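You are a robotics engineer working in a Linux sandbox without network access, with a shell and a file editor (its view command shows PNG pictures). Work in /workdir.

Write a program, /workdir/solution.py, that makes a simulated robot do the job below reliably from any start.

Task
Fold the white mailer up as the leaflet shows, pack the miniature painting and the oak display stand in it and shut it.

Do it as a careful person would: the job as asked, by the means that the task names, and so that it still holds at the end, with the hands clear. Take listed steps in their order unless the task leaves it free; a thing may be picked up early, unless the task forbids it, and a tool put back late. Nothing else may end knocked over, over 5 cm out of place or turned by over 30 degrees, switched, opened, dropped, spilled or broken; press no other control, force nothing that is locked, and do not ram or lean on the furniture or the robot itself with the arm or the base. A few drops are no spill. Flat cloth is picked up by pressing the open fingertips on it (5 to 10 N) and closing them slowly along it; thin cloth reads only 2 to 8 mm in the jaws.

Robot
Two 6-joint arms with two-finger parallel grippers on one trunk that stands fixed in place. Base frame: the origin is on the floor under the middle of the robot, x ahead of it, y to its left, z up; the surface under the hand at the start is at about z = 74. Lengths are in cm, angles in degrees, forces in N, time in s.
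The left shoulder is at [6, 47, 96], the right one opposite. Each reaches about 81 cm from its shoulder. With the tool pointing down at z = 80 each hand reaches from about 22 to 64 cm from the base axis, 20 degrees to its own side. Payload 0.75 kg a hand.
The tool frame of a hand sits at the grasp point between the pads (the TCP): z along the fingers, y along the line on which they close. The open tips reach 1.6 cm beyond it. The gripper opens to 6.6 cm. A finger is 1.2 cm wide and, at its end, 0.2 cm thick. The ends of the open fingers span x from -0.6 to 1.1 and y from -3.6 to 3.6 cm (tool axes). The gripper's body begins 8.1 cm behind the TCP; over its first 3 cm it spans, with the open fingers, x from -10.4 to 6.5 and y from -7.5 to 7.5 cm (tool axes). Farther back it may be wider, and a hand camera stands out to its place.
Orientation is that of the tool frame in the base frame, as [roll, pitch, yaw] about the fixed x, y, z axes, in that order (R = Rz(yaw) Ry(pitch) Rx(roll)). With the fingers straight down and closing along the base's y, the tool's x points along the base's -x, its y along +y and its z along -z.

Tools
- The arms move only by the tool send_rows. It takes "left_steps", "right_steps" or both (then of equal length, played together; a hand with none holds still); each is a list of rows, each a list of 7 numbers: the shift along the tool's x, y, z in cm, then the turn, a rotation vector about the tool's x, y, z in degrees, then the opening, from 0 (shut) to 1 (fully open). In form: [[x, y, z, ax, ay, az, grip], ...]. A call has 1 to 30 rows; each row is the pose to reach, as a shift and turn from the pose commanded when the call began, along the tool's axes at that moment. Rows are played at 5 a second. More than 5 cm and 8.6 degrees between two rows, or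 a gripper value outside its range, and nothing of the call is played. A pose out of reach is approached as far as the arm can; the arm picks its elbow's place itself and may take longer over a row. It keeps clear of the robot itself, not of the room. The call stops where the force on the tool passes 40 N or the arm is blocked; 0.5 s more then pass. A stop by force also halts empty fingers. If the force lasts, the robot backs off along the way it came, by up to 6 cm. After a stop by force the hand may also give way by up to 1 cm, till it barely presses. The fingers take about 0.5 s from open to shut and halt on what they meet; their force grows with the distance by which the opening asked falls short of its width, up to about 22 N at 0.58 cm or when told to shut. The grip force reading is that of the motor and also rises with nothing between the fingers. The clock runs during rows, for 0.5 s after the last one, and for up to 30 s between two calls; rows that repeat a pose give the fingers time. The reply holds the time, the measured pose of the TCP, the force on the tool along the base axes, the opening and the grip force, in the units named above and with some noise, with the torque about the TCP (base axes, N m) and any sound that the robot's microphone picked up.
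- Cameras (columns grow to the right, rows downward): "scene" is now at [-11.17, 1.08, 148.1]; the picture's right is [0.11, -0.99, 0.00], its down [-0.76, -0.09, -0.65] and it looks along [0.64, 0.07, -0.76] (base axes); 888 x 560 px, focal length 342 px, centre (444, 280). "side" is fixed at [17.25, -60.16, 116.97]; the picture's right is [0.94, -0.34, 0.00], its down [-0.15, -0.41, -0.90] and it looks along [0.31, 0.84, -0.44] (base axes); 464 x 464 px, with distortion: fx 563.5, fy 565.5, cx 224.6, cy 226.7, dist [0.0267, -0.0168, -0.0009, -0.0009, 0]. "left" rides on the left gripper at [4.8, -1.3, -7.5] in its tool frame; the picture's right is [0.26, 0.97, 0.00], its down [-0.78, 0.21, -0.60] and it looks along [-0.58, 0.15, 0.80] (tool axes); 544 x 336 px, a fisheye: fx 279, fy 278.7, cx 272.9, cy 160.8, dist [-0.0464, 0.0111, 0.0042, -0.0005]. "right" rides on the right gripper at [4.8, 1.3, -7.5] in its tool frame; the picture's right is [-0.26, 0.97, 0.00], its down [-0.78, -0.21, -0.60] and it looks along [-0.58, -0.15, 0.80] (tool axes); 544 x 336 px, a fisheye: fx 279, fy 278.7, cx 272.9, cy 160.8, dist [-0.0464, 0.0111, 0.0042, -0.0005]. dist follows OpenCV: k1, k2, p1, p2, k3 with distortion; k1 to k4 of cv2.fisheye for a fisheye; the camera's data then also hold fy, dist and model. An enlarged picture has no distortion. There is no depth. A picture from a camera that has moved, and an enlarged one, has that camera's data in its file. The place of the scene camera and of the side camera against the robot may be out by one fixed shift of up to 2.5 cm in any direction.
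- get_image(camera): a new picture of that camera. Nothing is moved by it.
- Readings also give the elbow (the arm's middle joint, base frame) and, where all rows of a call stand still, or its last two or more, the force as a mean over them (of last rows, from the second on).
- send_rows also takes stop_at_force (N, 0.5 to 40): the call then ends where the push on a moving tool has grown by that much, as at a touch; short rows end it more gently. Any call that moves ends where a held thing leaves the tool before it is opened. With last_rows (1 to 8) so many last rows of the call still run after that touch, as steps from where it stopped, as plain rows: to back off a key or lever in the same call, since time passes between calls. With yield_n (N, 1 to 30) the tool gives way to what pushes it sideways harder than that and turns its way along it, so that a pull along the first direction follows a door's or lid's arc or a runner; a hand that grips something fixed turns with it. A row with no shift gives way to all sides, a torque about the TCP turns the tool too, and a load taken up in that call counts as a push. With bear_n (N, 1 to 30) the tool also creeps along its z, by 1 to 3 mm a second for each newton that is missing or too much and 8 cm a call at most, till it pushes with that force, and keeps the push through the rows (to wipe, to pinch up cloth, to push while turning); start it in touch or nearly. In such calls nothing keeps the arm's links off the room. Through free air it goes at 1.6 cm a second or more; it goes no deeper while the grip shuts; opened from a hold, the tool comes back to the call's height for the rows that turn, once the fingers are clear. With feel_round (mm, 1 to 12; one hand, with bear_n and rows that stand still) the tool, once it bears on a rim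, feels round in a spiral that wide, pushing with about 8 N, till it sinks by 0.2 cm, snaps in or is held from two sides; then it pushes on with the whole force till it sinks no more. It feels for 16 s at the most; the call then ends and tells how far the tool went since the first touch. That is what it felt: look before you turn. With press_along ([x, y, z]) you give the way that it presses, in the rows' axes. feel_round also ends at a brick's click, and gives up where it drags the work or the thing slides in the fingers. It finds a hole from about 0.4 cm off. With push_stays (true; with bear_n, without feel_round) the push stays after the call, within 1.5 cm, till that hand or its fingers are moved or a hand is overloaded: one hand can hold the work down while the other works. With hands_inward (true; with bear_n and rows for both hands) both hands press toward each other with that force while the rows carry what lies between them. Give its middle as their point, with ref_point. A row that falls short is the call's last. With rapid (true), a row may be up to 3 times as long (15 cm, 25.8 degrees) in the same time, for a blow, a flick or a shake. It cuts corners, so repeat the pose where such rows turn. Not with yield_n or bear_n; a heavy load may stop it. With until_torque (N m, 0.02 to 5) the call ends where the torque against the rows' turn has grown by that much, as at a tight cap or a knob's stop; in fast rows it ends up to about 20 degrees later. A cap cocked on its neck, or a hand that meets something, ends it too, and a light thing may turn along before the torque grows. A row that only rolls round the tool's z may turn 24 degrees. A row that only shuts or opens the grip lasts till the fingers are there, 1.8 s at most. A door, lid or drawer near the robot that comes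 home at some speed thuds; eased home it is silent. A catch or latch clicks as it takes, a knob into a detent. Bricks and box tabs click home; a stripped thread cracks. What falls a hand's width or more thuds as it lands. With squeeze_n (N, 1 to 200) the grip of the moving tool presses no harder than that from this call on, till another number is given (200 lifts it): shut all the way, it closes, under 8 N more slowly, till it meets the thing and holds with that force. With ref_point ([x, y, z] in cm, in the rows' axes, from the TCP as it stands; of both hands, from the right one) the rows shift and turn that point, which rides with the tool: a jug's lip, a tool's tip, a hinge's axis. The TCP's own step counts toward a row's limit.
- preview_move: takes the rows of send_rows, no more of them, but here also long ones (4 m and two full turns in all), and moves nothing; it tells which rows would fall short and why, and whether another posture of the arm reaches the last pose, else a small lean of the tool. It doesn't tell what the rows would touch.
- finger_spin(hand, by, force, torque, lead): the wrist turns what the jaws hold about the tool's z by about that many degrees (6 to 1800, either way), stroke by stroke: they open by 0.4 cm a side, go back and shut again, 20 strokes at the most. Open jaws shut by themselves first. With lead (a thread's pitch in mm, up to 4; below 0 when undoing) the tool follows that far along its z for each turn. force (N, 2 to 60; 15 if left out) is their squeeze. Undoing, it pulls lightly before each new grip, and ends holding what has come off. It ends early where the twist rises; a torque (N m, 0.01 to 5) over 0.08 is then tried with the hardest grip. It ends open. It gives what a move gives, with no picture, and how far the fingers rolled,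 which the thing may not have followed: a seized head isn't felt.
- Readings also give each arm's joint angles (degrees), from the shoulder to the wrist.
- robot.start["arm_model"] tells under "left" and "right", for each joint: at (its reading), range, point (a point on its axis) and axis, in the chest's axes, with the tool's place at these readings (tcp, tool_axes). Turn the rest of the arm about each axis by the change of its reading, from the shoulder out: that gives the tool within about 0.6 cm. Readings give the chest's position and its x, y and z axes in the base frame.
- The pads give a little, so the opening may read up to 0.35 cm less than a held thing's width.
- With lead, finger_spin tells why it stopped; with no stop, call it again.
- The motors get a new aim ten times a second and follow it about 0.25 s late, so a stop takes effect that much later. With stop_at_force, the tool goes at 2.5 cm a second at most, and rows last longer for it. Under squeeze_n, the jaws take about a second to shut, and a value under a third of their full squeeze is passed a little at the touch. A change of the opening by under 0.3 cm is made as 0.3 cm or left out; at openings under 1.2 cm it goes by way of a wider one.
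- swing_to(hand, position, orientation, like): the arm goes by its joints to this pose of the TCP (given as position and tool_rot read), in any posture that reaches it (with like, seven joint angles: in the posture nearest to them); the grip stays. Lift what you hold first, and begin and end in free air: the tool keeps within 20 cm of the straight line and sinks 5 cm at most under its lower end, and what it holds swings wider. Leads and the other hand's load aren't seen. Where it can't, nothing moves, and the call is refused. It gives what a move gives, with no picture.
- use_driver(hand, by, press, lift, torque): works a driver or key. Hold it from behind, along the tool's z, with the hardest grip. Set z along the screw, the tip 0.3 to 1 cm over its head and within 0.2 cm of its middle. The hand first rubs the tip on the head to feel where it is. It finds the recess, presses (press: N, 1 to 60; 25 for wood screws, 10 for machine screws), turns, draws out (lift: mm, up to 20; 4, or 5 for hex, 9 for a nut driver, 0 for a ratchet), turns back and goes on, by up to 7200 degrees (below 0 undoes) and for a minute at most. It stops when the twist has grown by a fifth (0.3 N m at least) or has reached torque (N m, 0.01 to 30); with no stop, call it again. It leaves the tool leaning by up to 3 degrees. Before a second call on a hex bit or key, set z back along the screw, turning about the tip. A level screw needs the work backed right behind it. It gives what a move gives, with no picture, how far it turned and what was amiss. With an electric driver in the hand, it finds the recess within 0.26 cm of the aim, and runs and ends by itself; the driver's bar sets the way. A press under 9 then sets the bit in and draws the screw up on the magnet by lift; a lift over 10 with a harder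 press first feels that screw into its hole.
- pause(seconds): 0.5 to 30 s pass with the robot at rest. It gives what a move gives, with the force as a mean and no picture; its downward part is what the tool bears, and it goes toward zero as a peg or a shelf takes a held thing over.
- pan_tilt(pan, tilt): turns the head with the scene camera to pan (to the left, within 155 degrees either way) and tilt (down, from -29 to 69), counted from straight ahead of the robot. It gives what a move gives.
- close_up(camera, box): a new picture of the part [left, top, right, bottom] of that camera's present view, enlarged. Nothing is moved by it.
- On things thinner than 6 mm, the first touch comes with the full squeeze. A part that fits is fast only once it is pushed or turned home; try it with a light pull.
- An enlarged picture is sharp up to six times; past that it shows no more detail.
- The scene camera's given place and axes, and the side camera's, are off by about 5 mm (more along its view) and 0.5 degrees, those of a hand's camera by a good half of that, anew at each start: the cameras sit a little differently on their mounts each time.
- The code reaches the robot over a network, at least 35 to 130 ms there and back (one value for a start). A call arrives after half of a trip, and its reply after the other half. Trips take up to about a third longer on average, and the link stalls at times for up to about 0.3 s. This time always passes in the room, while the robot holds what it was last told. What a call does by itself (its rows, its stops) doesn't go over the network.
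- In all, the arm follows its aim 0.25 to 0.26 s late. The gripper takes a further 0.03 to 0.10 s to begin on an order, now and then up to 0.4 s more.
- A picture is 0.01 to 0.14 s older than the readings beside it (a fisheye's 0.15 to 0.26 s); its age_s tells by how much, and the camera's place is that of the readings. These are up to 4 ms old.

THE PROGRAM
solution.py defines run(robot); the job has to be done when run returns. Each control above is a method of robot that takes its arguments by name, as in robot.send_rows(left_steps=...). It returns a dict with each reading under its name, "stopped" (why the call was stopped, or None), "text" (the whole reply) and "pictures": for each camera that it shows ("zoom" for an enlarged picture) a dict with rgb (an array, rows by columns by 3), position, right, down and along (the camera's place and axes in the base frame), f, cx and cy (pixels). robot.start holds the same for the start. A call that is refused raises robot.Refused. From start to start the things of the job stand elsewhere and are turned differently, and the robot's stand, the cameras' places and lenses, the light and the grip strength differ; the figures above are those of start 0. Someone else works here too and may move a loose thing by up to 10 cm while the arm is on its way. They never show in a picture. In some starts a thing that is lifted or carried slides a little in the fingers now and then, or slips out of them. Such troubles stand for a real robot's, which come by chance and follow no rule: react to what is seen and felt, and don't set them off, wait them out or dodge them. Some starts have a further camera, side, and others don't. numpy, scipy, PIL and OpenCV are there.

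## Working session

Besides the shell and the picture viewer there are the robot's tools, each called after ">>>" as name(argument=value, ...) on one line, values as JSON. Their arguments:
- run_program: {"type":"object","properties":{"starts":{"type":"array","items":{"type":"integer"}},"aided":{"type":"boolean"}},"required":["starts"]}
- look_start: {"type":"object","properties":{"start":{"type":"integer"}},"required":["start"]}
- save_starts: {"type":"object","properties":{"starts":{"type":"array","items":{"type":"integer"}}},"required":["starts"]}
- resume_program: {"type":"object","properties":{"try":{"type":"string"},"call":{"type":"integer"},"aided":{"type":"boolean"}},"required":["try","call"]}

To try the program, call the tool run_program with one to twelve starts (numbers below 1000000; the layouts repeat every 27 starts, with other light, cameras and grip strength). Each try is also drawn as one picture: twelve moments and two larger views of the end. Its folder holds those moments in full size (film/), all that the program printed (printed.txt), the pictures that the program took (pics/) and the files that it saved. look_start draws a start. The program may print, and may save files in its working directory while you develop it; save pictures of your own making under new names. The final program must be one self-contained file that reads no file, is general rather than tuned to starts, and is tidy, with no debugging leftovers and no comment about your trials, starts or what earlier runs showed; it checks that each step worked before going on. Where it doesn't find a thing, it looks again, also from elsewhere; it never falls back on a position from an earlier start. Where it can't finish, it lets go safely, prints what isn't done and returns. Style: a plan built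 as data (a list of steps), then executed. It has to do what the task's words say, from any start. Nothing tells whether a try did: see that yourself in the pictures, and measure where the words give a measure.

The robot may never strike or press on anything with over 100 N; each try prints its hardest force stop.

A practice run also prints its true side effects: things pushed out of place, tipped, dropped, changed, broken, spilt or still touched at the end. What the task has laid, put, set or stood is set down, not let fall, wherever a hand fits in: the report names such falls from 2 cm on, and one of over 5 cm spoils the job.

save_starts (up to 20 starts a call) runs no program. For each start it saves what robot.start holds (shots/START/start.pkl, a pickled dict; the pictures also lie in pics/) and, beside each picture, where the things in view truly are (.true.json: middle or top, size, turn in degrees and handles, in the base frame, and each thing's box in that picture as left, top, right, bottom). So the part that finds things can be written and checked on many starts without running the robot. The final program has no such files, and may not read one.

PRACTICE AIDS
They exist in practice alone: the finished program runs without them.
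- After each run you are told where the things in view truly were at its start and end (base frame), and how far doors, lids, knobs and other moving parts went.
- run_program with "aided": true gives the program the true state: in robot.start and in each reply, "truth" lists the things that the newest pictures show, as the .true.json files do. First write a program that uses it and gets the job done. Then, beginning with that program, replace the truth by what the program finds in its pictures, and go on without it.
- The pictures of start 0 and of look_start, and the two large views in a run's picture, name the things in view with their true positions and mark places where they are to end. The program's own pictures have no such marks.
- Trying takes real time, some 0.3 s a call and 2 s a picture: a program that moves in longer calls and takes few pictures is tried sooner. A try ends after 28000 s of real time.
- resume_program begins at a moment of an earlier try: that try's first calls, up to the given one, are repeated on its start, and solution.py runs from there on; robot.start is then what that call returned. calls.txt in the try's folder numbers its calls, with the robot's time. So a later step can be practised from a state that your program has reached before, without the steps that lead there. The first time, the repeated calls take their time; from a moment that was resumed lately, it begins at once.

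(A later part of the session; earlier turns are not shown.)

>>> run_program(starts=[0,1,3,5,6], aided=true)

```text
start 0: the program ran to its end; ended at 363 s after 257 calls; force stops 0; side effects: none; picture: runs/061_start0/film.png
truly, at the start (base frame, cm): white mailer middle [28.0, 10.6, 74.1], turned -113.0 degrees; miniature painting middle [29.4, 47.2, 74.9], turned 117.0 degrees; white mailer inside top [28.4, 10.4, 74.3], turned -113.0 degrees; oak display stand middle [42.0, -13.7, 74.8], turned 179.0 degrees; white mailer right back ear middle [31.4, -3.3, 74.1], turned to 0.0 degrees (shut 90.0, open 0.0); white mailer right outer wall middle [23.3, -0.7, 74.1], turned to -0.0 degrees (shut 90.0, open 0.0); white mailer back wall middle [36.0, 7.3, 74.1], turned to -0.0 degrees (shut 90.0, open 0.0); white mailer right wall top middle [22.0, -3.8, 74.1], turned to 0.0 degrees (shut 90.0, open 0.0); white mailer left inner wall middle [35.3, 27.9, 74.1], turned to 0.0 degrees (shut 90.0, open 0.0); white mailer right inner wall middle [20.7, -6.7, 74.1], turned to 0.0 degrees (shut 90.0, open 0.0); white mailer right front ear middle [15.8, 3.3, 74.1], turned to -0.0 degrees (shut 90.0, open 0.0); white mailer right lid wing middle [39.8, -5.6, 74.1], turned to 0.0 degrees (shut 90.0, open 0.0); white mailer left wall top middle [34.1, 25.0, 74.1], turned to 0.0 degrees (shut 90.0, open 0.0); white mailer front wall middle [20.1, 13.9, 74.1], turned to 0.0 degrees (shut 90.0, open 0.0); white mailer lid middle [43.8, 4.0, 74.1], turned to -0.0 degrees (shut 90.0, open 0.0); white mailer left outer wall middle [32.8, 21.9, 74.1], turned to -0.0 degrees (shut 90.0, open 0.0)
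truly, at the end (base frame, cm): white mailer middle [35.2, 10.5, 74.2], turned -63.0 degrees; miniature painting middle [42.1, 49.7, 74.9], turned -180.0 degrees; white mailer inside top [35.6, 10.7, 74.3], turned -63.0 degrees; oak display stand middle [48.1, -25.0, 74.8], turned -180.0 degrees; white mailer left back ear middle [37.6, 24.6, 74.2], turned to 0.1 degrees (shut 90.0, open 0.0); white mailer left inner wall middle [26.9, 27.1, 75.3], turned to 22.4 degrees (shut 90.0, open 0.0); white mailer left lid wing middle [45.9, 27.4, 74.7], turned to 14.1 degrees (shut 90.0, open 0.0); white mailer left wall top middle [28.2, 24.4, 74.2], turned to 0.2 degrees (shut 90.0, open 0.0); white mailer left outer wall middle [29.7, 21.5, 74.2], turned to 0.0 degrees (shut 90.0, open 0.0); white mailer back wall middle [42.9, 14.4, 74.2], turned to -0.0 degrees (shut 90.0, open 0.0); white mailer lid middle [50.5, 18.1, 74.1], turned to 0.0 degrees (shut 90.0, open 0.0); white mailer left front ear middle [22.5, 17.0, 74.2], turned to 0.1 degrees (shut 90.0, open 0.0); white mailer right inner wall middle [43.6, -6.2, 75.0], turned to 17.6 degrees (shut 90.0, open 0.0); paint rag middle [48.6, -54.8, 92.3], its own corners [[48.4, -56.4, 91.4], [41.8, -64.9, 91.1], [35.6, -49.0, 91.6], [59.3, -46.1, 91.3]], 49% lying open; white mailer right front ear middle [32.8, -3.6, 74.2], turned to 0.0 degrees (shut 90.0, open 0.0); white mailer tuck flap middle [57.7, 21.7, 74.2], turned to 0.1 degrees (shut 90.0, open 0.0)
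truly, parts that move: white mailer right back ear turns from 90 (shut) to 0 (open) degrees: 0 at the start, -0.1 to 0 on the way, 0 at the end; white mailer right outer wall turns from 90 (shut) to 0 (open) degrees: -0 at the start, -0 to -0 on the way, 0 at the end; white mailer back wall turns from 90 (shut) to 0 (open) degrees: -0 at the start, -0 to -0 on the way, -0 at the end; white mailer right wall top turns from 90 (shut) to 0 (open) degrees: 0 at the start, -0.6 to 0.3 on the way, 0.2 at the end; white mailer left inner wall turns from 90 (shut) to 0 (open) degrees: 0 at the start, 0 to 51.9 on the way, 22.4 at the end; white mailer right inner wall turns from 90 (shut) to 0 (open) degrees: 0 at the start, 0 to 51.4 on the way, 17.6 at the end; white mailer right front ear turns from 90 (shut) to 0 (open) degrees: -0 at the start, -0 to -0 on the way, 0 at the end; white mailer right lid wing turns from 90 (shut) to 0 (open) degrees: 0 at the start, 0 to 0 on the way, 0 at the end
Try 1 to fold the front wall up: the front is at 2 degrees
Try 2 to fold the front wall up: the front is at 2 degrees
Try 3 to fold the front wall up: the front is at 2 degrees
Try 4 to fold the front wall up: the front is at 2 degrees
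Not done: 6 fold the front wall up

start 1: the program ran to its end; ended at 649 s after 386 calls; force stops 0; side effects: none; picture: runs/061_start1/film.png
truly, at the start (base frame, cm): white mailer middle [36.4, 16.6, 74.1], turned -71.0 degrees; miniature painting middle [42.9, 48.8, 74.9], turned -47.0 degrees; white mailer inside top [36.8, 16.8, 74.3], turned -71.0 degrees; oak display stand middle [43.7, -16.2, 74.8], turned 94.0 degrees; white mailer left wall top middle [31.3, 31.4, 74.1], turned to 0.0 degrees (shut 90.0, open 0.0); white mailer left outer wall middle [32.4, 28.3, 74.1], turned to -0.0 degrees (shut 90.0, open 0.0); white mailer left inner wall middle [30.2, 34.4, 74.1], turned to 0.0 degrees (shut 90.0, open 0.0); white mailer left back ear middle [40.6, 30.3, 74.1], turned to 0.0 degrees (shut 90.0, open 0.0); white mailer left front ear middle [24.6, 24.7, 74.1], turned to -0.0 degrees (shut 90.0, open 0.0); white mailer left lid wing middle [49.2, 32.1, 74.1], turned to 0.0 degrees (shut 90.0, open 0.0); white mailer back wall middle [44.5, 19.5, 74.1], turned to -0.0 degrees (shut 90.0, open 0.0); white mailer right front ear middle [32.2, 3.0, 74.1], turned to -0.0 degrees (shut 90.0, open 0.0); white mailer lid middle [52.5, 22.3, 74.1], turned to -0.0 degrees (shut 90.0, open 0.0); white mailer front wall middle [28.3, 13.8, 74.1], turned to 0.0 degrees (shut 90.0, open 0.0); white mailer right outer wall middle [40.5, 5.0, 74.1], turned to -0.0 degrees (shut 90.0, open 0.0); white mailer right wall top middle [41.5, 1.9, 74.1], turned to 0.0 degrees (shut 90.0, open 0.0)
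truly, at the end (base frame, cm): white mailer middle [34.0, 9.1, 74.2], turned -70.0 degrees; miniature painting middle [41.9, 49.2, 74.9], turned 4.0 degrees; white mailer inside top [34.4, 9.2, 74.3], turned -70.0 degrees; oak display stand middle [48.5, -25.2, 74.8], turned 180.0 degrees; white mailer left inner wall middle [27.7, 26.5, 75.3], turned to 21.4 degrees (shut 90.0, open 0.0); white mailer left back ear middle [38.1, 22.8, 74.2], turned to 0.1 degrees (shut 90.0, open 0.0); white mailer left wall top middle [28.7, 23.7, 74.2], turned to 0.2 degrees (shut 90.0, open 0.0); white mailer left lid wing middle [46.6, 24.6, 74.8], turned to 16.4 degrees (shut 90.0, open 0.0); white mailer left outer wall middle [29.8, 20.6, 74.2], turned to 0.0 degrees (shut 90.0, open 0.0); white mailer left front ear middle [24.2, 17.7, 77.0], turned to 0.0 degrees (shut 90.0, open 0.0); white mailer right inner wall middle [40.4, -8.4, 75.3], turned to 21.4 degrees (shut 90.0, open 0.0); white mailer back wall middle [42.1, 12.0, 74.2], turned to 0.4 degrees (shut 90.0, open 0.0); white mailer right front ear middle [32.1, -3.9, 77.0], turned to 0.0 degrees (shut 90.0, open 0.0); white mailer lid middle [50.1, 14.9, 74.2], turned to -0.2 degrees (shut 90.0, open 0.0); white mailer right wall top middle [39.4, -5.6, 74.2], turned to 0.1 degrees (shut 90.0, open 0.0); white mailer front wall middle [28.2, 6.9, 77.1], turned to 77.6 degrees (shut 90.0, open 0.0)
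truly, parts that move: white mailer left wall top turns from 90 (shut) to 0 (open) degrees: 0 at the start, -0.1 to 0.5 on the way, 0.2 at the end; white mailer left outer wall turns from 90 (shut) to 0 (open) degrees: -0 at the start, -0.1 to 0.3 on the way, 0 at the end; white mailer left inner wall turns from 90 (shut) to 0 (open) degrees: 0 at the start, 0 to 51.6 on the way, 21.4 at the end; white mailer left back ear turns from 90 (shut) to 0 (open) degrees: 0 at the start, 0 to 0.1 on the way, 0.1 at the end; white mailer left front ear turns from 90 (shut) to 0 (open) degrees: -0 at the start, -0 to 0.1 on the way, 0 at the end; white mailer left lid wing turns from 90 (shut) to 0 (open) degrees: 0 at the start, 0 to 39.4 on the way, 16.4 at the end; white mailer back wall turns from 90 (shut) to 0 (open) degrees: -0 at the start, -0.1 to 8.1 on the way, 0.4 at the end; white mailer right front ear turns from 90 (shut) to 0 (open) degrees: -0 at the start, -0 to 0.1 on the way, 0 at the end
Try 1 to fold the front wall up: the front is at 1 degrees
Try 2 to fold the front wall up: the front is at 1 degrees
Try 1 to raise the back wall: the back is at -0 degrees
Try 2 to raise the back wall: the back is at -0 degrees
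Try 3 to raise the back wall: the back is at -0 degrees
Try 4 to raise the back wall: the back is at 0 degrees
Not done: 7 raise the back wall

start 3: the program ran to its end; ended at 122 s after 112 calls; force stops 0; side effects: none; picture: runs/061_start3/film.png
truly, at the start (base frame, cm): white mailer middle [38.6, 10.6, 74.1], turned -77.0 degrees; miniature painting middle [37.7, 41.0, 74.9], turned -121.0 degrees; white mailer inside top [38.9, 10.7, 74.3], turned -77.0 degrees; oak display stand middle [60.1, -10.6, 74.8], turned 86.0 degrees; grey paint cup middle [45.0, -73.0, 94.6], turned 180.0 degrees; paint rag middle [53.6, -49.8, 92.3], its own corners [[53.4, -51.4, 91.4], [46.8, -59.9, 91.1], [40.6, -44.0, 91.6], [64.3, -41.1, 91.3]], 49% lying open; white mailer left back ear middle [44.3, 23.7, 74.1], turned to 0.0 degrees (shut 90.0, open 0.0); white mailer left inner wall middle [34.4, 28.9, 74.1], turned to 0.0 degrees (shut 90.0, open 0.0); white mailer left wall top middle [35.1, 25.8, 74.1], turned to 0.0 degrees (shut 90.0, open 0.0); white mailer left outer wall middle [35.8, 22.6, 74.1], turned to -0.0 degrees (shut 90.0, open 0.0); white mailer left lid wing middle [52.9, 24.5, 74.1], turned to 0.0 degrees (shut 90.0, open 0.0); white mailer left front ear middle [27.7, 19.9, 74.1], turned to -0.0 degrees (shut 90.0, open 0.0); white mailer back wall middle [47.0, 12.5, 74.1], turned to -0.0 degrees (shut 90.0, open 0.0); white mailer lid middle [55.2, 14.4, 74.1], turned to -0.0 degrees (shut 90.0, open 0.0); white mailer front wall middle [30.2, 8.7, 74.1], turned to 0.0 degrees (shut 90.0, open 0.0); white mailer tuck flap middle [63.0, 16.2, 74.1], turned to -0.0 degrees (shut 90.0, open 0.0)
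truly, at the end (base frame, cm): white mailer middle [38.6, 10.6, 74.1], turned -77.0 degrees; miniature painting middle [37.7, 41.0, 74.9], turned -121.0 degrees; white mailer inside top [38.9, 10.7, 74.3], turned -77.0 degrees; oak display stand middle [59.9, -10.7, 74.8], turned 85.0 degrees; white mailer left inner wall middle [34.4, 28.9, 74.1], turned to 0.0 degrees (shut 90.0, open 0.0); white mailer left wall top middle [35.1, 25.8, 74.1], turned to 0.0 degrees (shut 90.0, open 0.0); white mailer left outer wall middle [35.8, 22.6, 74.1], turned to -0.0 degrees (shut 90.0, open 0.0); white mailer left back ear middle [44.3, 23.7, 74.1], turned to 0.0 degrees (shut 90.0, open 0.0); white mailer left front ear middle [27.7, 19.9, 74.1], turned to -0.0 degrees (shut 90.0, open 0.0); white mailer left lid wing middle [52.9, 24.5, 74.1], turned to 0.0 degrees (shut 90.0, open 0.0); white mailer right inner wall middle [42.7, -7.8, 74.1], turned to 0.0 degrees (shut 90.0, open 0.0); paint rag middle [53.6, -49.8, 92.3], its own corners [[53.4, -51.4, 91.4], [46.8, -59.9, 91.1], [40.6, -44.0, 91.6], [64.3, -41.1, 91.3]], 49% lying open; white mailer back wall middle [47.0, 12.5, 74.1], turned to -0.0 degrees (shut 90.0, open 0.0); white mailer right wall top middle [42.0, -4.6, 74.1], turned to 0.0 degrees (shut 90.0, open 0.0); white mailer front wall middle [30.2, 8.7, 74.1], turned to 0.0 degrees (shut 90.0, open 0.0); white mailer right front ear middle [32.9, -2.5, 74.1], turned to -0.0 degrees (shut 90.0, open 0.0)
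truly, parts that move: white mailer left back ear turns from 90 (shut) to 0 (open) degrees: 0 at the start, 0 to 0 on the way, 0 at the end; white mailer left inner wall turns from 90 (shut) to 0 (open) degrees: 0 at the start, 0 to 0 on the way, 0 at the end; white mailer left wall top turns from 90 (shut) to 0 (open) degrees: 0 at the start, 0 to 0 on the way, 0 at the end; white mailer left outer wall turns from 90 (shut) to 0 (open) degrees: -0 at the start, -0 to -0 on the way, -0 at the end; white mailer left lid wing turns from 90 (shut) to 0 (open) degrees: 0 at the start, 0 to 0 on the way, 0 at the end; white mailer left front ear turns from 90 (shut) to 0 (open) degrees: -0 at the start, -0 to -0 on the way, -0 at the end; white mailer back wall turns from 90 (shut) to 0 (open) degrees: -0 at the start, -0 to -0 on the way, -0 at the end; white mailer lid turns from 90 (shut) to 0 (open) degrees: -0 at the start, -0 to -0 on the way, -0 at the end
Try 1 to move the stand clear of the folding: the right hand cannot reach [ 54.  -18.2  76. ]
Try 2 to move the stand clear of the folding: the oak display stand is not where it was
Try 3 to move the stand clear of the folding: the oak display stand is not where it was
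Try 4 to move the stand clear of the folding: the oak display stand is not where it was
Not done: 1 move the stand clear of the folding

start 5: the program ran to its end; ended at 367 s after 269 calls; force stops 0; side effects: none; picture: runs/061_start5/film.png
truly, at the start (base frame, cm): white mailer middle [32.6, 15.1, 74.1], turned -57.0 degrees; miniature painting middle [25.9, 46.7, 74.9], turned 76.0 degrees; white mailer inside top [32.9, 15.3, 74.3], turned -57.0 degrees; oak display stand middle [40.2, -23.5, 74.8], turned 154.0 degrees; white mailer right front ear middle [31.6, 0.8, 74.1], turned to -0.0 degrees (shut 90.0, open 0.0); white mailer front wall middle [25.4, 10.5, 74.1], turned to 0.0 degrees (shut 90.0, open 0.0); white mailer right outer wall middle [39.2, 4.7, 74.1], turned to -0.0 degrees (shut 90.0, open 0.0); white mailer right wall top middle [41.0, 1.9, 74.1], turned to 0.0 degrees (shut 90.0, open 0.0); white mailer right inner wall middle [42.7, -0.8, 74.1], turned to 0.0 degrees (shut 90.0, open 0.0); white mailer left lid wing middle [41.4, 33.0, 74.1], turned to 0.0 degrees (shut 90.0, open 0.0); white mailer left back ear middle [33.5, 29.3, 74.1], turned to 0.0 degrees (shut 90.0, open 0.0); white mailer right back ear middle [45.9, 10.0, 74.1], turned to 0.0 degrees (shut 90.0, open 0.0); white mailer lid middle [47.0, 24.2, 74.1], turned to -0.0 degrees (shut 90.0, open 0.0); white mailer left front ear middle [19.3, 20.2, 74.1], turned to -0.0 degrees (shut 90.0, open 0.0); white mailer back wall middle [39.9, 19.7, 74.1], turned to -0.0 degrees (shut 90.0, open 0.0); white mailer left outer wall middle [26.0, 25.4, 74.1], turned to -0.0 degrees (shut 90.0, open 0.0)
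truly, at the end (base frame, cm): white mailer middle [33.9, 8.9, 74.2], turned -64.0 degrees; miniature painting middle [42.1, 48.8, 74.9], turned -1.0 degrees; white mailer inside top [34.3, 9.1, 74.3], turned -64.0 degrees; oak display stand middle [47.7, -25.9, 74.8], turned -180.0 degrees; white mailer left back ear middle [36.6, 23.0, 74.2], turned to 0.2 degrees (shut 90.0, open 0.0); white mailer left inner wall middle [25.9, 25.7, 75.2], turned to 21.7 degrees (shut 90.0, open 0.0); white mailer left lid wing middle [44.9, 25.6, 74.7], turned to 14.6 degrees (shut 90.0, open 0.0); white mailer left wall top middle [27.2, 23.0, 74.2], turned to 0.3 degrees (shut 90.0, open 0.0); white mailer left outer wall middle [28.6, 20.0, 74.2], turned to 0.0 degrees (shut 90.0, open 0.0); white mailer back wall middle [41.7, 12.7, 74.2], turned to -0.0 degrees (shut 90.0, open 0.0); white mailer right inner wall middle [42.0, -7.9, 75.2], turned to 19.8 degrees (shut 90.0, open 0.0); white mailer lid middle [49.3, 16.3, 74.2], turned to 0.0 degrees (shut 90.0, open 0.0); white mailer left front ear middle [21.3, 15.7, 74.2], turned to 0.1 degrees (shut 90.0, open 0.0); paint rag middle [48.6, -54.8, 92.3], its own corners [[48.4, -56.4, 91.4], [41.8, -64.9, 91.1], [35.6, -49.0, 91.6], [59.3, -46.1, 91.3]], 49% lying open; white mailer right wall top middle [40.6, -5.1, 74.2], turned to 0.2 degrees (shut 90.0, open 0.0); white mailer right front ear middle [31.2, -5.1, 74.2], turned to 0.0 degrees (shut 90.0, open 0.0)
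truly, parts that move: white mailer right front ear turns from 90 (shut) to 0 (open) degrees: -0 at the start, -0 to -0 on the way, 0 at the end; white mailer front wall turns from 90 (shut) to 0 (open) degrees: 0 at the start, 0 to 0.2 on the way, 0 at the end; white mailer right outer wall turns from 90 (shut) to 0 (open) degrees: -0 at the start, -0.1 to 0.1 on the way, 0 at the end; white mailer right wall top turns from 90 (shut) to 0 (open) degrees: 0 at the start, -0.3 to 0.3 on the way, 0.2 at the end; white mailer right inner wall turns from 90 (shut) to 0 (open) degrees: 0 at the start, 0 to 51.4 on the way, 19.8 at the end; white mailer left lid wing turns from 90 (shut) to 0 (open) degrees: 0 at the start, 0 to 39.4 on the way, 14.6 at the end; white mailer left back ear turns from 90 (shut) to 0 (open) degrees: 0 at the start, 0 to 0.2 on the way, 0.2 at the end; white mailer right back ear turns from 90 (shut) to 0 (open) degrees: 0 at the start, 0 to 0.1 on the way, 0.1 at the end
Try 1 to fold the front wall up: the front is at 1 degrees
Try 2 to fold the front wall up: the front is at 1 degrees
Try 3 to fold the front wall up: the front is at 1 degrees
Try 4 to fold the front wall up: the front is at 1 degrees
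Not done: 6 fold the front wall up

start 6: the program ran to its end; ended at 781 s after 438 calls; force stops 1, the hardest at 40 N; side effects: none; picture: runs/061_start6/film.png
truly, at the start (base frame, cm): white mailer middle [36.6, 13.0, 74.1], turned -93.0 degrees; miniature painting middle [33.1, 50.5, 74.9], turned 147.0 degrees; white mailer inside top [37.0, 13.0, 74.3], turned -93.0 degrees; oak display stand middle [32.6, -23.0, 74.8], turned -67.0 degrees; white mailer right wall top middle [35.8, -2.5, 74.1], turned to 0.0 degrees (shut 90.0, open 0.0); white mailer right outer wall middle [35.9, 0.7, 74.1], turned to -0.0 degrees (shut 90.0, open 0.0); white mailer right inner wall middle [35.6, -5.8, 74.1], turned to 0.0 degrees (shut 90.0, open 0.0); white mailer right front ear middle [27.5, 2.0, 74.1], turned to -0.0 degrees (shut 90.0, open 0.0); white mailer right back ear middle [44.4, 1.1, 74.1], turned to 0.0 degrees (shut 90.0, open 0.0); white mailer left inner wall middle [37.6, 31.8, 74.1], turned to 0.0 degrees (shut 90.0, open 0.0); white mailer left wall top middle [37.4, 28.6, 74.1], turned to 0.0 degrees (shut 90.0, open 0.0); white mailer left outer wall middle [37.3, 25.3, 74.1], turned to -0.0 degrees (shut 90.0, open 0.0); white mailer front wall middle [28.0, 13.5, 74.1], turned to 0.0 degrees (shut 90.0, open 0.0); white mailer left back ear middle [45.7, 24.0, 74.1], turned to 0.0 degrees (shut 90.0, open 0.0); white mailer back wall middle [45.2, 12.6, 74.1], turned to -0.0 degrees (shut 90.0, open 0.0); white mailer right lid wing middle [53.2, 1.7, 74.1], turned to 0.0 degrees (shut 90.0, open 0.0)
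truly, at the end (base frame, cm): white mailer middle [37.4, 4.4, 74.1], turned -90.0 degrees; miniature painting middle [42.8, 49.1, 74.9], turned 180.0 degrees; white mailer inside top [37.8, 4.4, 74.3], turned -90.0 degrees; oak display stand middle [48.6, -25.9, 74.8], turned -1.0 degrees; white mailer left inner wall middle [37.3, 23.0, 75.2], turned to 21.3 degrees (shut 90.0, open 0.0); white mailer left lid wing middle [46.5, 14.8, 85.1], turned to 11.3 degrees (shut 90.0, open 0.0); white mailer right inner wall middle [37.4, -14.2, 75.2], turned to 20.9 degrees (shut 90.0, open 0.0); white mailer left wall top middle [37.3, 20.0, 74.2], turned to 0.2 degrees (shut 90.0, open 0.0); white mailer left front ear middle [32.5, 13.5, 77.8], turned to 86.5 degrees (shut 90.0, open 0.0); white mailer left back ear middle [41.6, 13.8, 77.6], turned to 81.1 degrees (shut 90.0, open 0.0); white mailer left outer wall middle [37.3, 16.7, 74.2], turned to 0.0 degrees (shut 90.0, open 0.0); white mailer right lid wing middle [47.0, -5.9, 84.9], turned to 0.1 degrees (shut 90.0, open 0.0); white mailer right wall top middle [37.4, -11.2, 74.2], turned to 0.1 degrees (shut 90.0, open 0.0); white mailer right outer wall middle [37.4, -7.9, 74.2], turned to 0.1 degrees (shut 90.0, open 0.0); white mailer right front ear middle [32.5, -4.9, 77.8], turned to 83.6 degrees (shut 90.0, open 0.0); white mailer right back ear middle [41.7, -4.9, 77.6], turned to 80.9 degrees (shut 90.0, open 0.0)
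truly, parts that move: white mailer right wall top turns from 90 (shut) to 0 (open) degrees: 0 at the start, -0.1 to 1 on the way, 0.1 at the end; white mailer right outer wall turns from 90 (shut) to 0 (open) degrees: -0 at the start, -0.1 to 1 on the way, 0.1 at the end; white mailer right inner wall turns from 90 (shut) to 0 (open) degrees: 0 at the start, 0 to 50.6 on the way, 20.9 at the end; white mailer right front ear turns from 90 (shut) to 0 (open) degrees: -0 at the start, -0.3 to 140.5 on the way, 83.6 at the end; white mailer right back ear turns from 90 (shut) to 0 (open) degrees: 0 at the start, -1.3 to 136.2 on the way, 80.9 at the end; white mailer left inner wall turns from 90 (shut) to 0 (open) degrees: 0 at the start, 0 to 51.5 on the way, 21.3 at the end; white mailer left wall top turns from 90 (shut) to 0 (open) degrees: 0 at the start, -0.2 to 0.4 on the way, 0.2 at the end; white mailer left outer wall turns from 90 (shut) to 0 (open) degrees: -0 at the start, -0 to 1 on the way, 0 at the end
Try 1 to fold the front wall up: the front is at 1 degrees
Try 2 to fold the front wall up: the front is at 1 degrees
Try 1 to fold the back wall up: the left hand did not get hold of the card
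Try 1 to fold the left ears in: a pose is out of reach
Try 2 to fold the left ears in: the left front ear is at -1 degrees
Try 3 to fold the left ears in: a pose is out of reach
Try 4 to fold the left ears in: a pose is out of reach
Not done: 10 fold the left ears in
```

```bash
cd /workdir; sed -n 1,112p runs/061_start5/log.txt | cut -c1-170 | grep -v -E "^[0-9]+ (aside|rise|take|park|let_go|begin):"
```

```text
== 0 find the mailer t=1
  mount left 64 [-0.17  0.04 -0.3 ]
  mount right 64 [-0.1   0.11  0.22]
  look#5 scene ok 333 0.82 err 1.73,0.14,-2.16,0.70,0.06,0.38 at 32.46,15.20,-57.59 off -0.1,0.1,-0.6
  look#6 left ok 149 0.64 err -0.35,-0.05,-0.29,1.64,-1.03,-0.43 at 33.01,15.77,-57.70 off 0.4,0.7,-0.7
  look#7 left ok 173 0.88 err 0.19,-0.24,-0.01,-0.88,-0.59,-0.41 at 32.78,15.57,-57.35 off 0.2,0.5,-0.4
  look#8 left ok 113 0.62 err 0.01,0.06,-0.02,0.01,-0.01,-0.21 at 32.84,15.50,-57.34 off 0.2,0.4,-0.3
  look#9 left ok 162 0.91 err 0.03,0.11,0.08,0.17,-0.02,-0.10 at 32.92,15.48,-57.40 off 0.3,0.4,-0.4
  look#10 right ok 250 0.64 err 0.26,0.76,0.20,0.78,1.94,-3.69 at 32.62,15.18,-57.79 off 0.0,0.1,-0.8
  look#11 right ok 242 0.60 err 0.18,-0.02,0.00,-0.70,0.04,-0.40 at 32.71,15.06,-57.45 off 0.1,-0.0,-0.5
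  look#12 right ok 241 0.64 err -0.05,0.02,0.06,0.20,-0.09,-0.19 at 32.73,15.03,-57.35 off 0.1,-0.1,-0.3
  look#13 right ok 229 0.85 err 0.08,-0.03,-0.07,0.07,-0.18,-0.27 at 32.74,15.01,-57.32 off 0.1,-0.1,-0.3
  look#14 scene ok 332 0.81 err 0.01,0.00,-0.02,0.02,0.00,0.02 at 32.74,15.02,-57.31 off 0.1,-0.1,-0.3
== 1 move the stand clear of the folding t=52
  spot#15 stand scene 40.21,-23.12,153.19 52 0.62 true 40.2,-23.5,74.8,154
  spot#16 stand right 40.49,-23.34,153.36 50 0.65 true 40.2,-23.5,74.8,154
  spot#17 stand right 40.47,-23.36,153.28 60 0.80 true 40.2,-23.5,74.8,154
  look#18 scene ok 332 0.81 err 0.01,0.00,-0.01,0.01,-0.00,0.01 at 32.74,15.02,-57.32 off 0.1,-0.1,-0.3
== 2 move the painting clear of the folding t=76
  spot#19 painting scene 26.26,46.57,75.79 54 0.49 true 25.9,46.7,74.9,76
  spot#20 painting left 26.40,47.47,76.46 52 0.63 true 25.9,46.7,74.9,76
  spot#21 painting left 26.20,46.76,75.86 72 0.95 true 25.9,46.7,74.9,76
  look#22 scene ok 332 0.81 err 0.00,-0.00,-0.01,0.01,0.00,0.01 at 32.74,15.02,-57.32 off 0.1,-0.1,-0.3
== 3 lift the left side off the table t=104
108 drag:14 l -12.40,2.88,8.17 m-0.1,0.1,-0.2 gap0.0 g5 F2,3,7 | r 12.44,-3.23,8.04 m0.1,0.2,-0.0 gap0.0 g4 F7,-22,0 
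  look#23 left ok 141 0.41 err 0.08,-0.25,0.02,-0.04,-0.01,0.25 at 32.64,15.22,-57.54 off 0.0,0.1,-0.5
110 land:2 l -12.42,2.96,1.22 m-0.1,0.0,0.1 gap0.0 g5 F4,3,6 | r 12.53,-2.99,1.27 m-0.0,-0.0,0.0 gap0.0 g4 F2,-6,5 
112 land:3 l -12.57,2.98,0.40 m0.1,0.0,-0.1 gap0.0 g6 F-5,-1,9 | r 12.57,-2.96,0.42 m-0.1,-0.0,-0.1 gap0.0 g4 F2,-2,6 
  touched left 0.40 -> 0.41
  touched right 0.42 -> 0.49
113 drag:17 l -12.53,3.02,0.36 m0.0,-0.0,-0.1 gap0.0 g6 F1,8,21 | r 12.57,-2.91,0.46 m-0.1,-0.1,-0.2 gap0.0 g3 F4,-6,18 
118 drag:19 l -12.51,2.71,0.37 m0.0,0.3,-0.1 gap0.0 g5 F-13,-12,13 | r 12.24,-2.71,0.57 m0.3,-0.3,-0.3 gap0.0 g3 F-11,9,-1 box 33.4,2.5,-84
118 drag:20 l -12.34,2.83,0.37 m-0.1,0.5,-0.1 gap0.0 g6 F-10,-16,14 | r 12.54,-2.94,0.58 m0.2,-0.3,-0.3 gap0.0 g4 F-10,8,-2 box 33.5,2.4,-85
119 drag:21 l -12.35,2.85,0.40 m-0.1,0.1,-0.1 gap0.0 g6 F10,12,-4 | r 12.41,-2.93,0.55 m0.1,-0.1,-0.2 gap0.0 g3 F12,-9,11 
  look#24 scene ok 366 0.89 err -0.02,-0.00,0.04,-0.08,-0.09,-0.05 at 33.56,2.47,-85.06 off 0.2,0.2,-0.1
126 drag:14 l -12.14,-0.24,8.14 m-0.4,0.2,-0.1 gap0.0 g0 F-7,-7,3 | r 12.36,0.13,7.88 m0.1,-0.1,0.1 gap0.0 g4 F4,-4,3 
  look#25 left ok 140 0.41 err -0.02,-0.12,0.04,0.14,0.05,0.28 at 33.52,2.57,-85.32 off 0.1,0.3,-0.3
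128 land:2 l -12.43,0.04,1.31 m-0.1,-0.0,-0.0 gap0.0 g0 F3,3,5 | r 12.49,-0.06,1.20 m0.0,0.1,0.1 gap0.0 g4 F-1,2,5 
130 land:3 l -12.48,-0.13,0.42 m-0.0,0.1,-0.1 gap0.0 g0 F-1,-2,6 | r 12.58,-0.10,0.42 m-0.1,0.1,-0.1 gap0.0 g4 F4,-5,7 
  touched left 0.42 -> 0.41
  touched right 0.42 -> 0.41
131 drag:17 l -12.47,-0.08,0.37 m-0.0,0.1,-0.1 gap0.0 g0 F-3,-3,17 | r 12.55,-0.03,0.38 m-0.1,0.0,-0.1 gap0.0 g4 F-4,5,21 
132 drag:19 l -12.78,0.04,0.39 m0.3,-0.0,-0.1 gap0.0 g0 F-15,-12,18 | r 12.33,0.27,0.43 m0.2,-0.3,-0.1 gap0.0 g4 F-10,12,2 box 33.3,1.2,-89
133 drag:20 l -12.54,0.14,0.37 m0.3,-0.2,-0.1 gap0.0 g0 F-15,-10,16 | r 12.57,0.03,0.41 m0.1,-0.3,-0.1 gap0.0 g4 F-10,11,2 box 33.2,0.9,-90
133 drag:21 l -12.46,0.07,0.39 m-0.0,-0.1,-0.1 gap0.0 g0 F8,10,-4 | r 12.53,0.00,0.43 m-0.0,-0.0,-0.1 gap0.0 g4 F12,-10,8 
  look#26 scene ok 349 0.85 err -0.02,0.00,0.03,-0.07,-0.07,-0.05 at 33.28,1.04,-89.64 off 0.1,0.1,0.4
142 straddle:9 l -15.64,-0.09,6.89 m0.1,0.1,0.1 gap6.29 g0 F-8,-9,3 
143 straddle:10 l -15.62,-0.01,3.14 m0.1,0.0,-0.1 gap6.29 g0 F3,2,5 
  look#27 left ok 117 0.65 err -0.10,-0.11,0.02,0.30,0.04,0.14 at 33.32,1.16,-89.91 off 0.1,0.3,0.1 Lin=0/0
145 land:2 l -15.50,-0.06,1.34 m-0.1,0.1,-0.0 gap6.29 g0 F-10,-9,3 
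146 land:3 l -15.46,0.00,0.37 m-0.1,-0.0,-0.1 gap6.29 g0 F1,-0,2 
  touched left 0.37 -> 0.35
147 straddle:16 l -15.70,-0.02,0.31 m0.1,0.0,-0.0 gap6.26 g0 F10,9,4 
149 straddle:17 l -16.08,-0.00,0.22 m0.5,0.0,0.1 gap5.3 g8 F-15,-10,22 
153 straddle:30 l -15.87,0.00,0.49 m0.3,-0.0,-0.2 gap5.27 g8 F-15,-9,21 Lin=52
156 straddle:32 l -15.73,0.09,0.29 m0.2,-0.1,0.0 gap6.29 g0 F9,8,-2 Lin=22
  look#28 scene ok 348 0.84 err -0.02,0.00,0.02,-0.05,-0.06,-0.02 at 33.28,1.06,-89.78 off 0.1,0.2,0.2 Lin=24/22
== 4 lift the right side off the table t=164
170 straddle:9 r 15.79,-0.00,6.95 m-0.2,0.0,0.0 gap6.29 g0 F10,-9,3 
171 straddle:10 r 15.69,-0.22,3.14 m-0.1,0.2,-0.1 gap6.29 g0 F-2,3,5 
  look#29 right ok 99 0.57 err -0.07,0.39,0.07,-0.11,0.22,0.13 at 33.35,0.71,-89.80 off 0.1,-0.2,0.2 Rin=1/-0
173 land:2 r 15.62,-0.23,1.16 m-0.0,0.2,0.1 gap6.29 g0 F10,-8,4 
174 land:3 r 15.60,0.06,0.35 m-0.0,-0.1,-0.1 gap6.29 g0 F-0,-1,2 
  touched right 0.35 -> 0.33
176 straddle:16 r 15.61,0.09,0.36 m-0.0,-0.1,-0.1 gap6.29 g0 F-9,7,9 
177 straddle:17 r 16.12,0.11,0.29 m-0.6,-0.1,0.0 gap4.99 g8 F9,-3,23 
181 straddle:30 r 15.81,0.03,0.73 m-0.2,-0.0,-0.4 gap4.96 g8 F13,-6,22 Rin=51
184 straddle:32 r 15.59,0.14,0.38 m-0.0,-0.1,-0.1 gap6.26 g0 F-10,7,-1 Rin=20
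```

```bash
cd /workdir; for s in 5 1 6 0; do echo "--- $s"; sed -n '/^== 6/,/^== 7/p' runs/061_start$s/log.txt | cut -c1-150 | grep -E "straddle:(16|17|30|32|2[0-9])|touched|look.*left" | head -$([ $s = 1 ] && echo 26 || echo 8); done
```

```text
--- 5
  look#35 left ok 114 0.61 err 0.06,0.04,-0.01,0.14,0.03,0.38 at 33.47,8.15,-67.46 off 0.1,-0.1,-0.5 f=-1/0
  touched left 0.51 -> 0.44
244 straddle:16 l 4.02,-5.04,0.19 m-0.0,-0.3,0.1 gap6.57 g0 F5,3,20 
245 straddle:17 l 3.84,-5.93,0.16 m0.2,0.6,0.1 gap5.33 g3 F5,-1,5 box 33.6,8.4,-67
249 straddle:30 l 3.72,-6.09,0.30 m0.3,0.8,0.0 gap4.15 g0 F-14,-9,12 box 33.7,8.5,-68
252 straddle:32 l 3.95,-5.33,0.19 m0.0,0.0,0.1 gap6.54 g0 F6,1,11 box 34.2,8.5,-67
  look#38 left ok 156 0.46 err -0.01,-0.21,0.08,-0.01,-0.00,0.19 at 34.32,8.64,-66.90 off 0.1,0.1,0.1
  touched left 0.38 -> 0.39
--- 1
  look#33 left ok 121 0.64 err 0.16,0.06,0.02,0.32,0.05,0.39 at 33.25,8.45,-66.69 off -0.3,-0.3,-0.7 f=-1/0
  touched left 0.50 -> 0.43
232 straddle:16 l 3.94,-5.10,0.11 m0.1,-0.2,0.2 gap6.54 g0 F0,3,23 
233 straddle:17 l 3.94,-6.07,0.04 m0.1,0.8,0.3 gap5.43 g9 F18,-2,7 
237 straddle:30 l 3.75,-6.03,0.16 m0.2,0.7,0.1 gap4.08 g0 F-13,-8,12 box 33.9,9.0,-66
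240 straddle:32 l 3.89,-5.38,0.10 m0.1,0.1,0.2 gap6.57 g0 F-5,1,14 box 34.4,9.1,-66
  look#36 left ok 118 0.62 err 0.17,-0.01,0.06,0.15,0.00,0.40 at 34.07,8.89,-66.41 off -0.3,-0.2,-0.4 f=-1/-0
  touched left 0.29 -> 0.29
257 straddle:16 l 3.83,-5.31,0.08 m0.2,0.0,0.2 gap6.57 g0 F-10,1,24 
259 straddle:17 l 3.83,-5.84,0.06 m0.2,0.5,0.2 gap5.13 g1 F-11,-0,3 box 34.8,9.3,-66
263 straddle:30 l 3.81,-6.15,0.17 m0.2,0.8,0.1 gap4.05 g0 F-15,-9,13 
266 straddle:32 l 3.92,-5.32,0.11 m0.1,0.0,0.2 gap6.54 g0 F1,1,14 box 35.4,9.7,-65
  look#39 left ok 164 0.47 err -0.03,-0.07,0.06,-0.28,-0.04,0.20 at 35.24,9.46,-65.27 off -0.2,-0.2,-0.3
  touched left 0.27 -> 0.31
  touched right 0.50 -> 0.45
  look#41 left ok 120 0.63 err 0.14,0.04,-0.02,0.20,0.10,0.34 at 33.18,8.75,-65.56 off -0.3,-0.3,-0.6 f=-1/0
  touched left 0.16 -> 0.22
298 straddle:16 l 3.95,-5.27,0.22 m0.0,-0.0,0.1 gap6.57 g0 F-20,3,20 
299 straddle:17 l 3.97,-5.98,0.19 m0.0,0.7,0.1 gap5.52 g7 F8,-3,5 box 33.4,9.0,-65
304 straddle:30 l 3.86,-5.63,0.69 m0.1,0.3,-0.4 gap5.13 g8 F-19,-8,22 box 33.6,9.2,-65 f=51
307 straddle:32 l 4.05,-5.45,0.25 m-0.0,0.1,0.1 gap6.57 g0 F-8,-0,12 box 33.9,9.1,-65 f=18
307 straddle:16 l 4.05,-5.44,0.25 m-0.0,0.1,0.1 gap6.57 g0 F1,-1,1 
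309 straddle:17 l 4.05,-5.54,0.26 m-0.0,0.2,0.0 gap5.04 g8 F-5,-0,4 
314 straddle:30 l 4.01,-5.35,0.80 m-0.0,0.1,-0.5 gap4.65 g8 F-14,-4,15 f=70
317 straddle:32 l 4.04,-5.17,0.27 m-0.0,-0.1,0.0 gap6.6 g0 F-18,0,9 f=31
318 straddle:16 l 4.05,-5.19,0.29 m-0.1,-0.1,0.0 gap6.57 g0 F15,1,3 
--- 6
  look#33 left ok 122 0.65 err 0.25,0.12,0.04,0.13,0.12,0.23 at 33.28,8.48,-67.69 off -0.4,-0.0,0.3 f=-2/0
  touched left 0.27 -> 0.28
234 straddle:16 l 3.78,-5.28,0.07 m0.2,-0.0,0.2 gap6.59 g0 F-2,1,21 
236 straddle:17 l 3.98,-6.03,0.11 m0.0,0.7,0.2 gap5.23 g0 F-17,1,3 box 34.0,8.4,-68
240 straddle:30 l 3.88,-6.24,0.23 m0.1,0.9,0.1 gap4.1 g0 F-17,-9,13 box 34.2,8.6,-68
243 straddle:32 l 3.86,-5.48,0.11 m0.1,0.2,0.2 gap6.59 g0 F5,0,14 box 34.6,8.9,-68
  look#36 left ok 152 0.44 err 0.18,-0.00,0.09,-0.28,0.32,-0.14 at 34.22,9.02,-66.79 off -0.4,0.1,1.2
  touched left 0.33 -> 0.36
--- 0
  look#35 left ok 113 0.60 err 0.42,0.03,-0.01,0.14,0.08,0.26 at 33.14,8.68,-65.73 off -0.2,-0.6,-0.7 f=-2/0
  touched left 0.33 -> 0.32
253 straddle:16 l 3.98,-5.52,0.17 m0.0,0.2,0.1 gap6.56 g0 F-16,2,20 
254 straddle:17 l 4.01,-6.06,0.12 m-0.0,0.8,0.2 gap5.56 g8 F16,-4,8 
260 straddle:30 l 3.84,-6.14,0.28 m0.2,0.8,0.0 gap4.06 g0 F-8,-4,12 box 33.5,9.4,-65
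263 straddle:32 l 4.12,-5.46,0.20 m-0.1,0.2,0.1 gap6.56 g0 F-2,-1,14 box 33.9,9.4,-65
  look#38 left ok 115 0.62 err 0.33,0.02,0.02,0.14,0.06,0.21 at 33.74,8.86,-65.43 off -0.2,-0.5,-0.4 f=-1/-0
  touched left 0.28 -> 0.29
```

```bash
cd /workdir; sed -n '/^== 7/,/^== 8/p' runs/061_start1/log.txt | cut -c1-150 | head -32; echo; sed -n '/^== 7/,/^== 8/p' runs/061_start6/log.txt | cut -c1-150 | grep -E "track|touched|raise_back" | head -14
```

```text
== 7 raise the back wall t=364
371 hold:4 r 2.10,-1.69,9.01 m-0.1,0.1,-0.0 gap0.0 g0 F17,-18,0 
  look#43 right ok 114 0.54 err 0.22,-0.17,-0.11,0.33,0.23,0.03 at 33.21,8.73,-64.74 off -0.4,-0.2,0.3
373 land:2 r 2.08,-1.60,1.24 m-0.1,-0.0,0.1 gap0.0 g0 F-3,5,6 
375 land:3 r 2.17,-1.69,0.28 m-0.2,0.1,0.0 gap0.0 g0 F5,-6,5 
  touched right 0.28 -> 0.36
376 hold:7 r 2.15,-1.65,0.30 m-0.2,0.1,0.0 gap0.0 g0 F11,-13,17 
379 raise_back:11 l -14.97,14.34,5.01 m-0.0,0.3,-0.0 gap6.6 g0 F0,4,5 
380 land:2 l -14.92,14.64,1.07 m-0.1,-0.0,-0.1 gap6.6 g0 F-5,-6,8 
381 land:3 l -14.91,14.66,0.08 m-0.1,-0.1,-0.1 gap6.57 g0 F-1,-2,4 
  touched left 0.08 -> 0.08
382 track:4 l -14.95,14.46,0.85 m-0.1,0.1,0.1 gap6.6 g0 F5,6,-13 
383 track:4 l -14.05,14.65,0.59 m0.0,0.0,0.1 gap6.6 g0 F-5,-7,9 
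384 track:4 l -12.25,14.68,0.50 m-0.1,-0.0,0.1 gap6.6 g0 F-7,-6,8 
385 track:4 l -10.51,14.59,0.33 m-0.0,0.0,0.1 gap6.6 g0 F-7,-7,7 LW=16
386 track:4 l -9.18,14.81,0.31 m0.3,-0.2,0.1 gap6.6 g0 F-12,-7,8 box 33.8,8.8,-67 LW=19
388 track:4 l -8.67,14.40,1.28 m0.1,0.1,0.3 gap6.6 g0 F4,7,-15 b=4 LW=31
389 track:4 l -7.65,14.81,1.92 m0.5,-0.2,0.5 gap6.6 g0 F-8,0,-12 box 34.2,8.6,-69 b=8 LW=37
394 raise_back:18 l -7.29,4.57,6.68 m-0.0,0.3,0.2 gap6.6 g0 F4,4,7 b=0
  wait 
414 raise_back:23 l -16.15,11.35,9.23 m-0.2,0.0,-0.1 gap6.6 g0 F7,8,-10 
416 rise:2 l -16.23,11.47,14.21 m-0.1,-0.1,-0.2 gap6.6 g0 F-1,0,-10 | r 2.17,-1.55,13.52 m-0.2,-0.0,0.5 gap0.0 g0 F2,-0,-9 LW=15
421 aside:3 l -18.92,12.15,19.15 m-0.0,-0.1,-0.2 gap6.6 g0 F0,2,-7 | r 33.46,-12.68,19.04 m0.0,-0.0,-0.0 gap6.6 g0 F-0,16,-2 
  look#44 scene ok 378 0.88 err -0.01,0.02,-0.01,0.03,0.01,0.07 at 33.94,8.43,-69.54 off -0.3,-0.2,-0.5 f=77/78 b=-0/0
# Try 1 to raise the back wall: the back is at -0 degrees
  look#45 scene ok 377 0.88 err -0.00,0.02,-0.01,0.03,0.01,0.06 at 33.94,8.43,-69.54 off -0.3,-0.2,-0.5 f=77/78 b=-0/0
429 drag:14 l -12.52,-0.01,7.73 m0.0,0.0,0.3 gap0.0 g4 F-0,2,7 | r 12.55,-0.00,7.96 m-0.0,0.0,0.0 gap1.8 g0 F10,-18,2 
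  look#46 left ok 129 0.38 err 0.02,-0.08,0.04,-0.03,0.09,0.23 at 33.91,8.47,-69.73 off -0.3,-0.1,-0.7
431 land:2 l -12.54,-0.02,1.27 m0.0,0.0,0.0 gap0.0 g4 F3,0,5 | r 12.55,0.01,1.29 m-0.1,-0.0,0.0 gap0.0 g0 F-1,5,4 
432 land:3 l -12.48,-0.00,0.33 m-0.0,0.0,-0.0 gap0.0 g4 F-2,-1,3 | r 12.53,0.08,0.36 m-0.0,-0.1,-0.1 gap0.0 g0 F0,1,4 
  touched left 0.33 -> 0.35
  touched right 0.36 -> 0.39

  touched right 0.39 -> 0.41
362 raise_back:11 l -15.10,14.39,4.95 m0.1,0.2,0.0 gap6.59 g0 F2,4,4 
  touched left 0.14 -> 0.11
365 track:4 l -15.14,14.45,0.64 m0.1,0.2,0.3 gap6.59 g0 F5,8,-12 
366 track:4 l -13.90,14.65,0.87 m-0.0,0.1,0.0 gap6.59 g0 F-7,-8,7 
367 track:4 l -12.27,14.64,0.48 m-0.0,0.0,0.0 gap6.59 g0 F-7,-7,7 
369 track:4 l -10.63,14.59,0.20 m0.1,0.1,0.2 gap6.59 g0 F-11,-8,8 LW=16
370 track:4 l -8.91,14.60,0.41 m0.1,0.0,0.1 gap6.59 g0 F-9,-7,7 box 33.9,8.8,-67 b=2 LW=26
371 track:4 l -8.77,14.38,1.01 m0.2,0.3,0.6 gap6.59 g0 F6,9,-14 b=6
372 track:4 l -7.74,14.67,1.71 m0.6,0.1,0.9 gap6.59 g0 F-8,-2,-12 box 34.2,8.7,-68 b=11 LW=31 lid=2
377 raise_back:18 l -7.67,5.02,6.41 m0.4,-0.2,0.4 gap6.59 g0 F2,7,5 box 34.2,8.7,-69 b=102 LW=19
397 raise_back:23 l -16.40,11.46,8.99 m0.1,-0.1,0.2 gap6.59 g0 F7,8,-10 b=57 LW=16
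```

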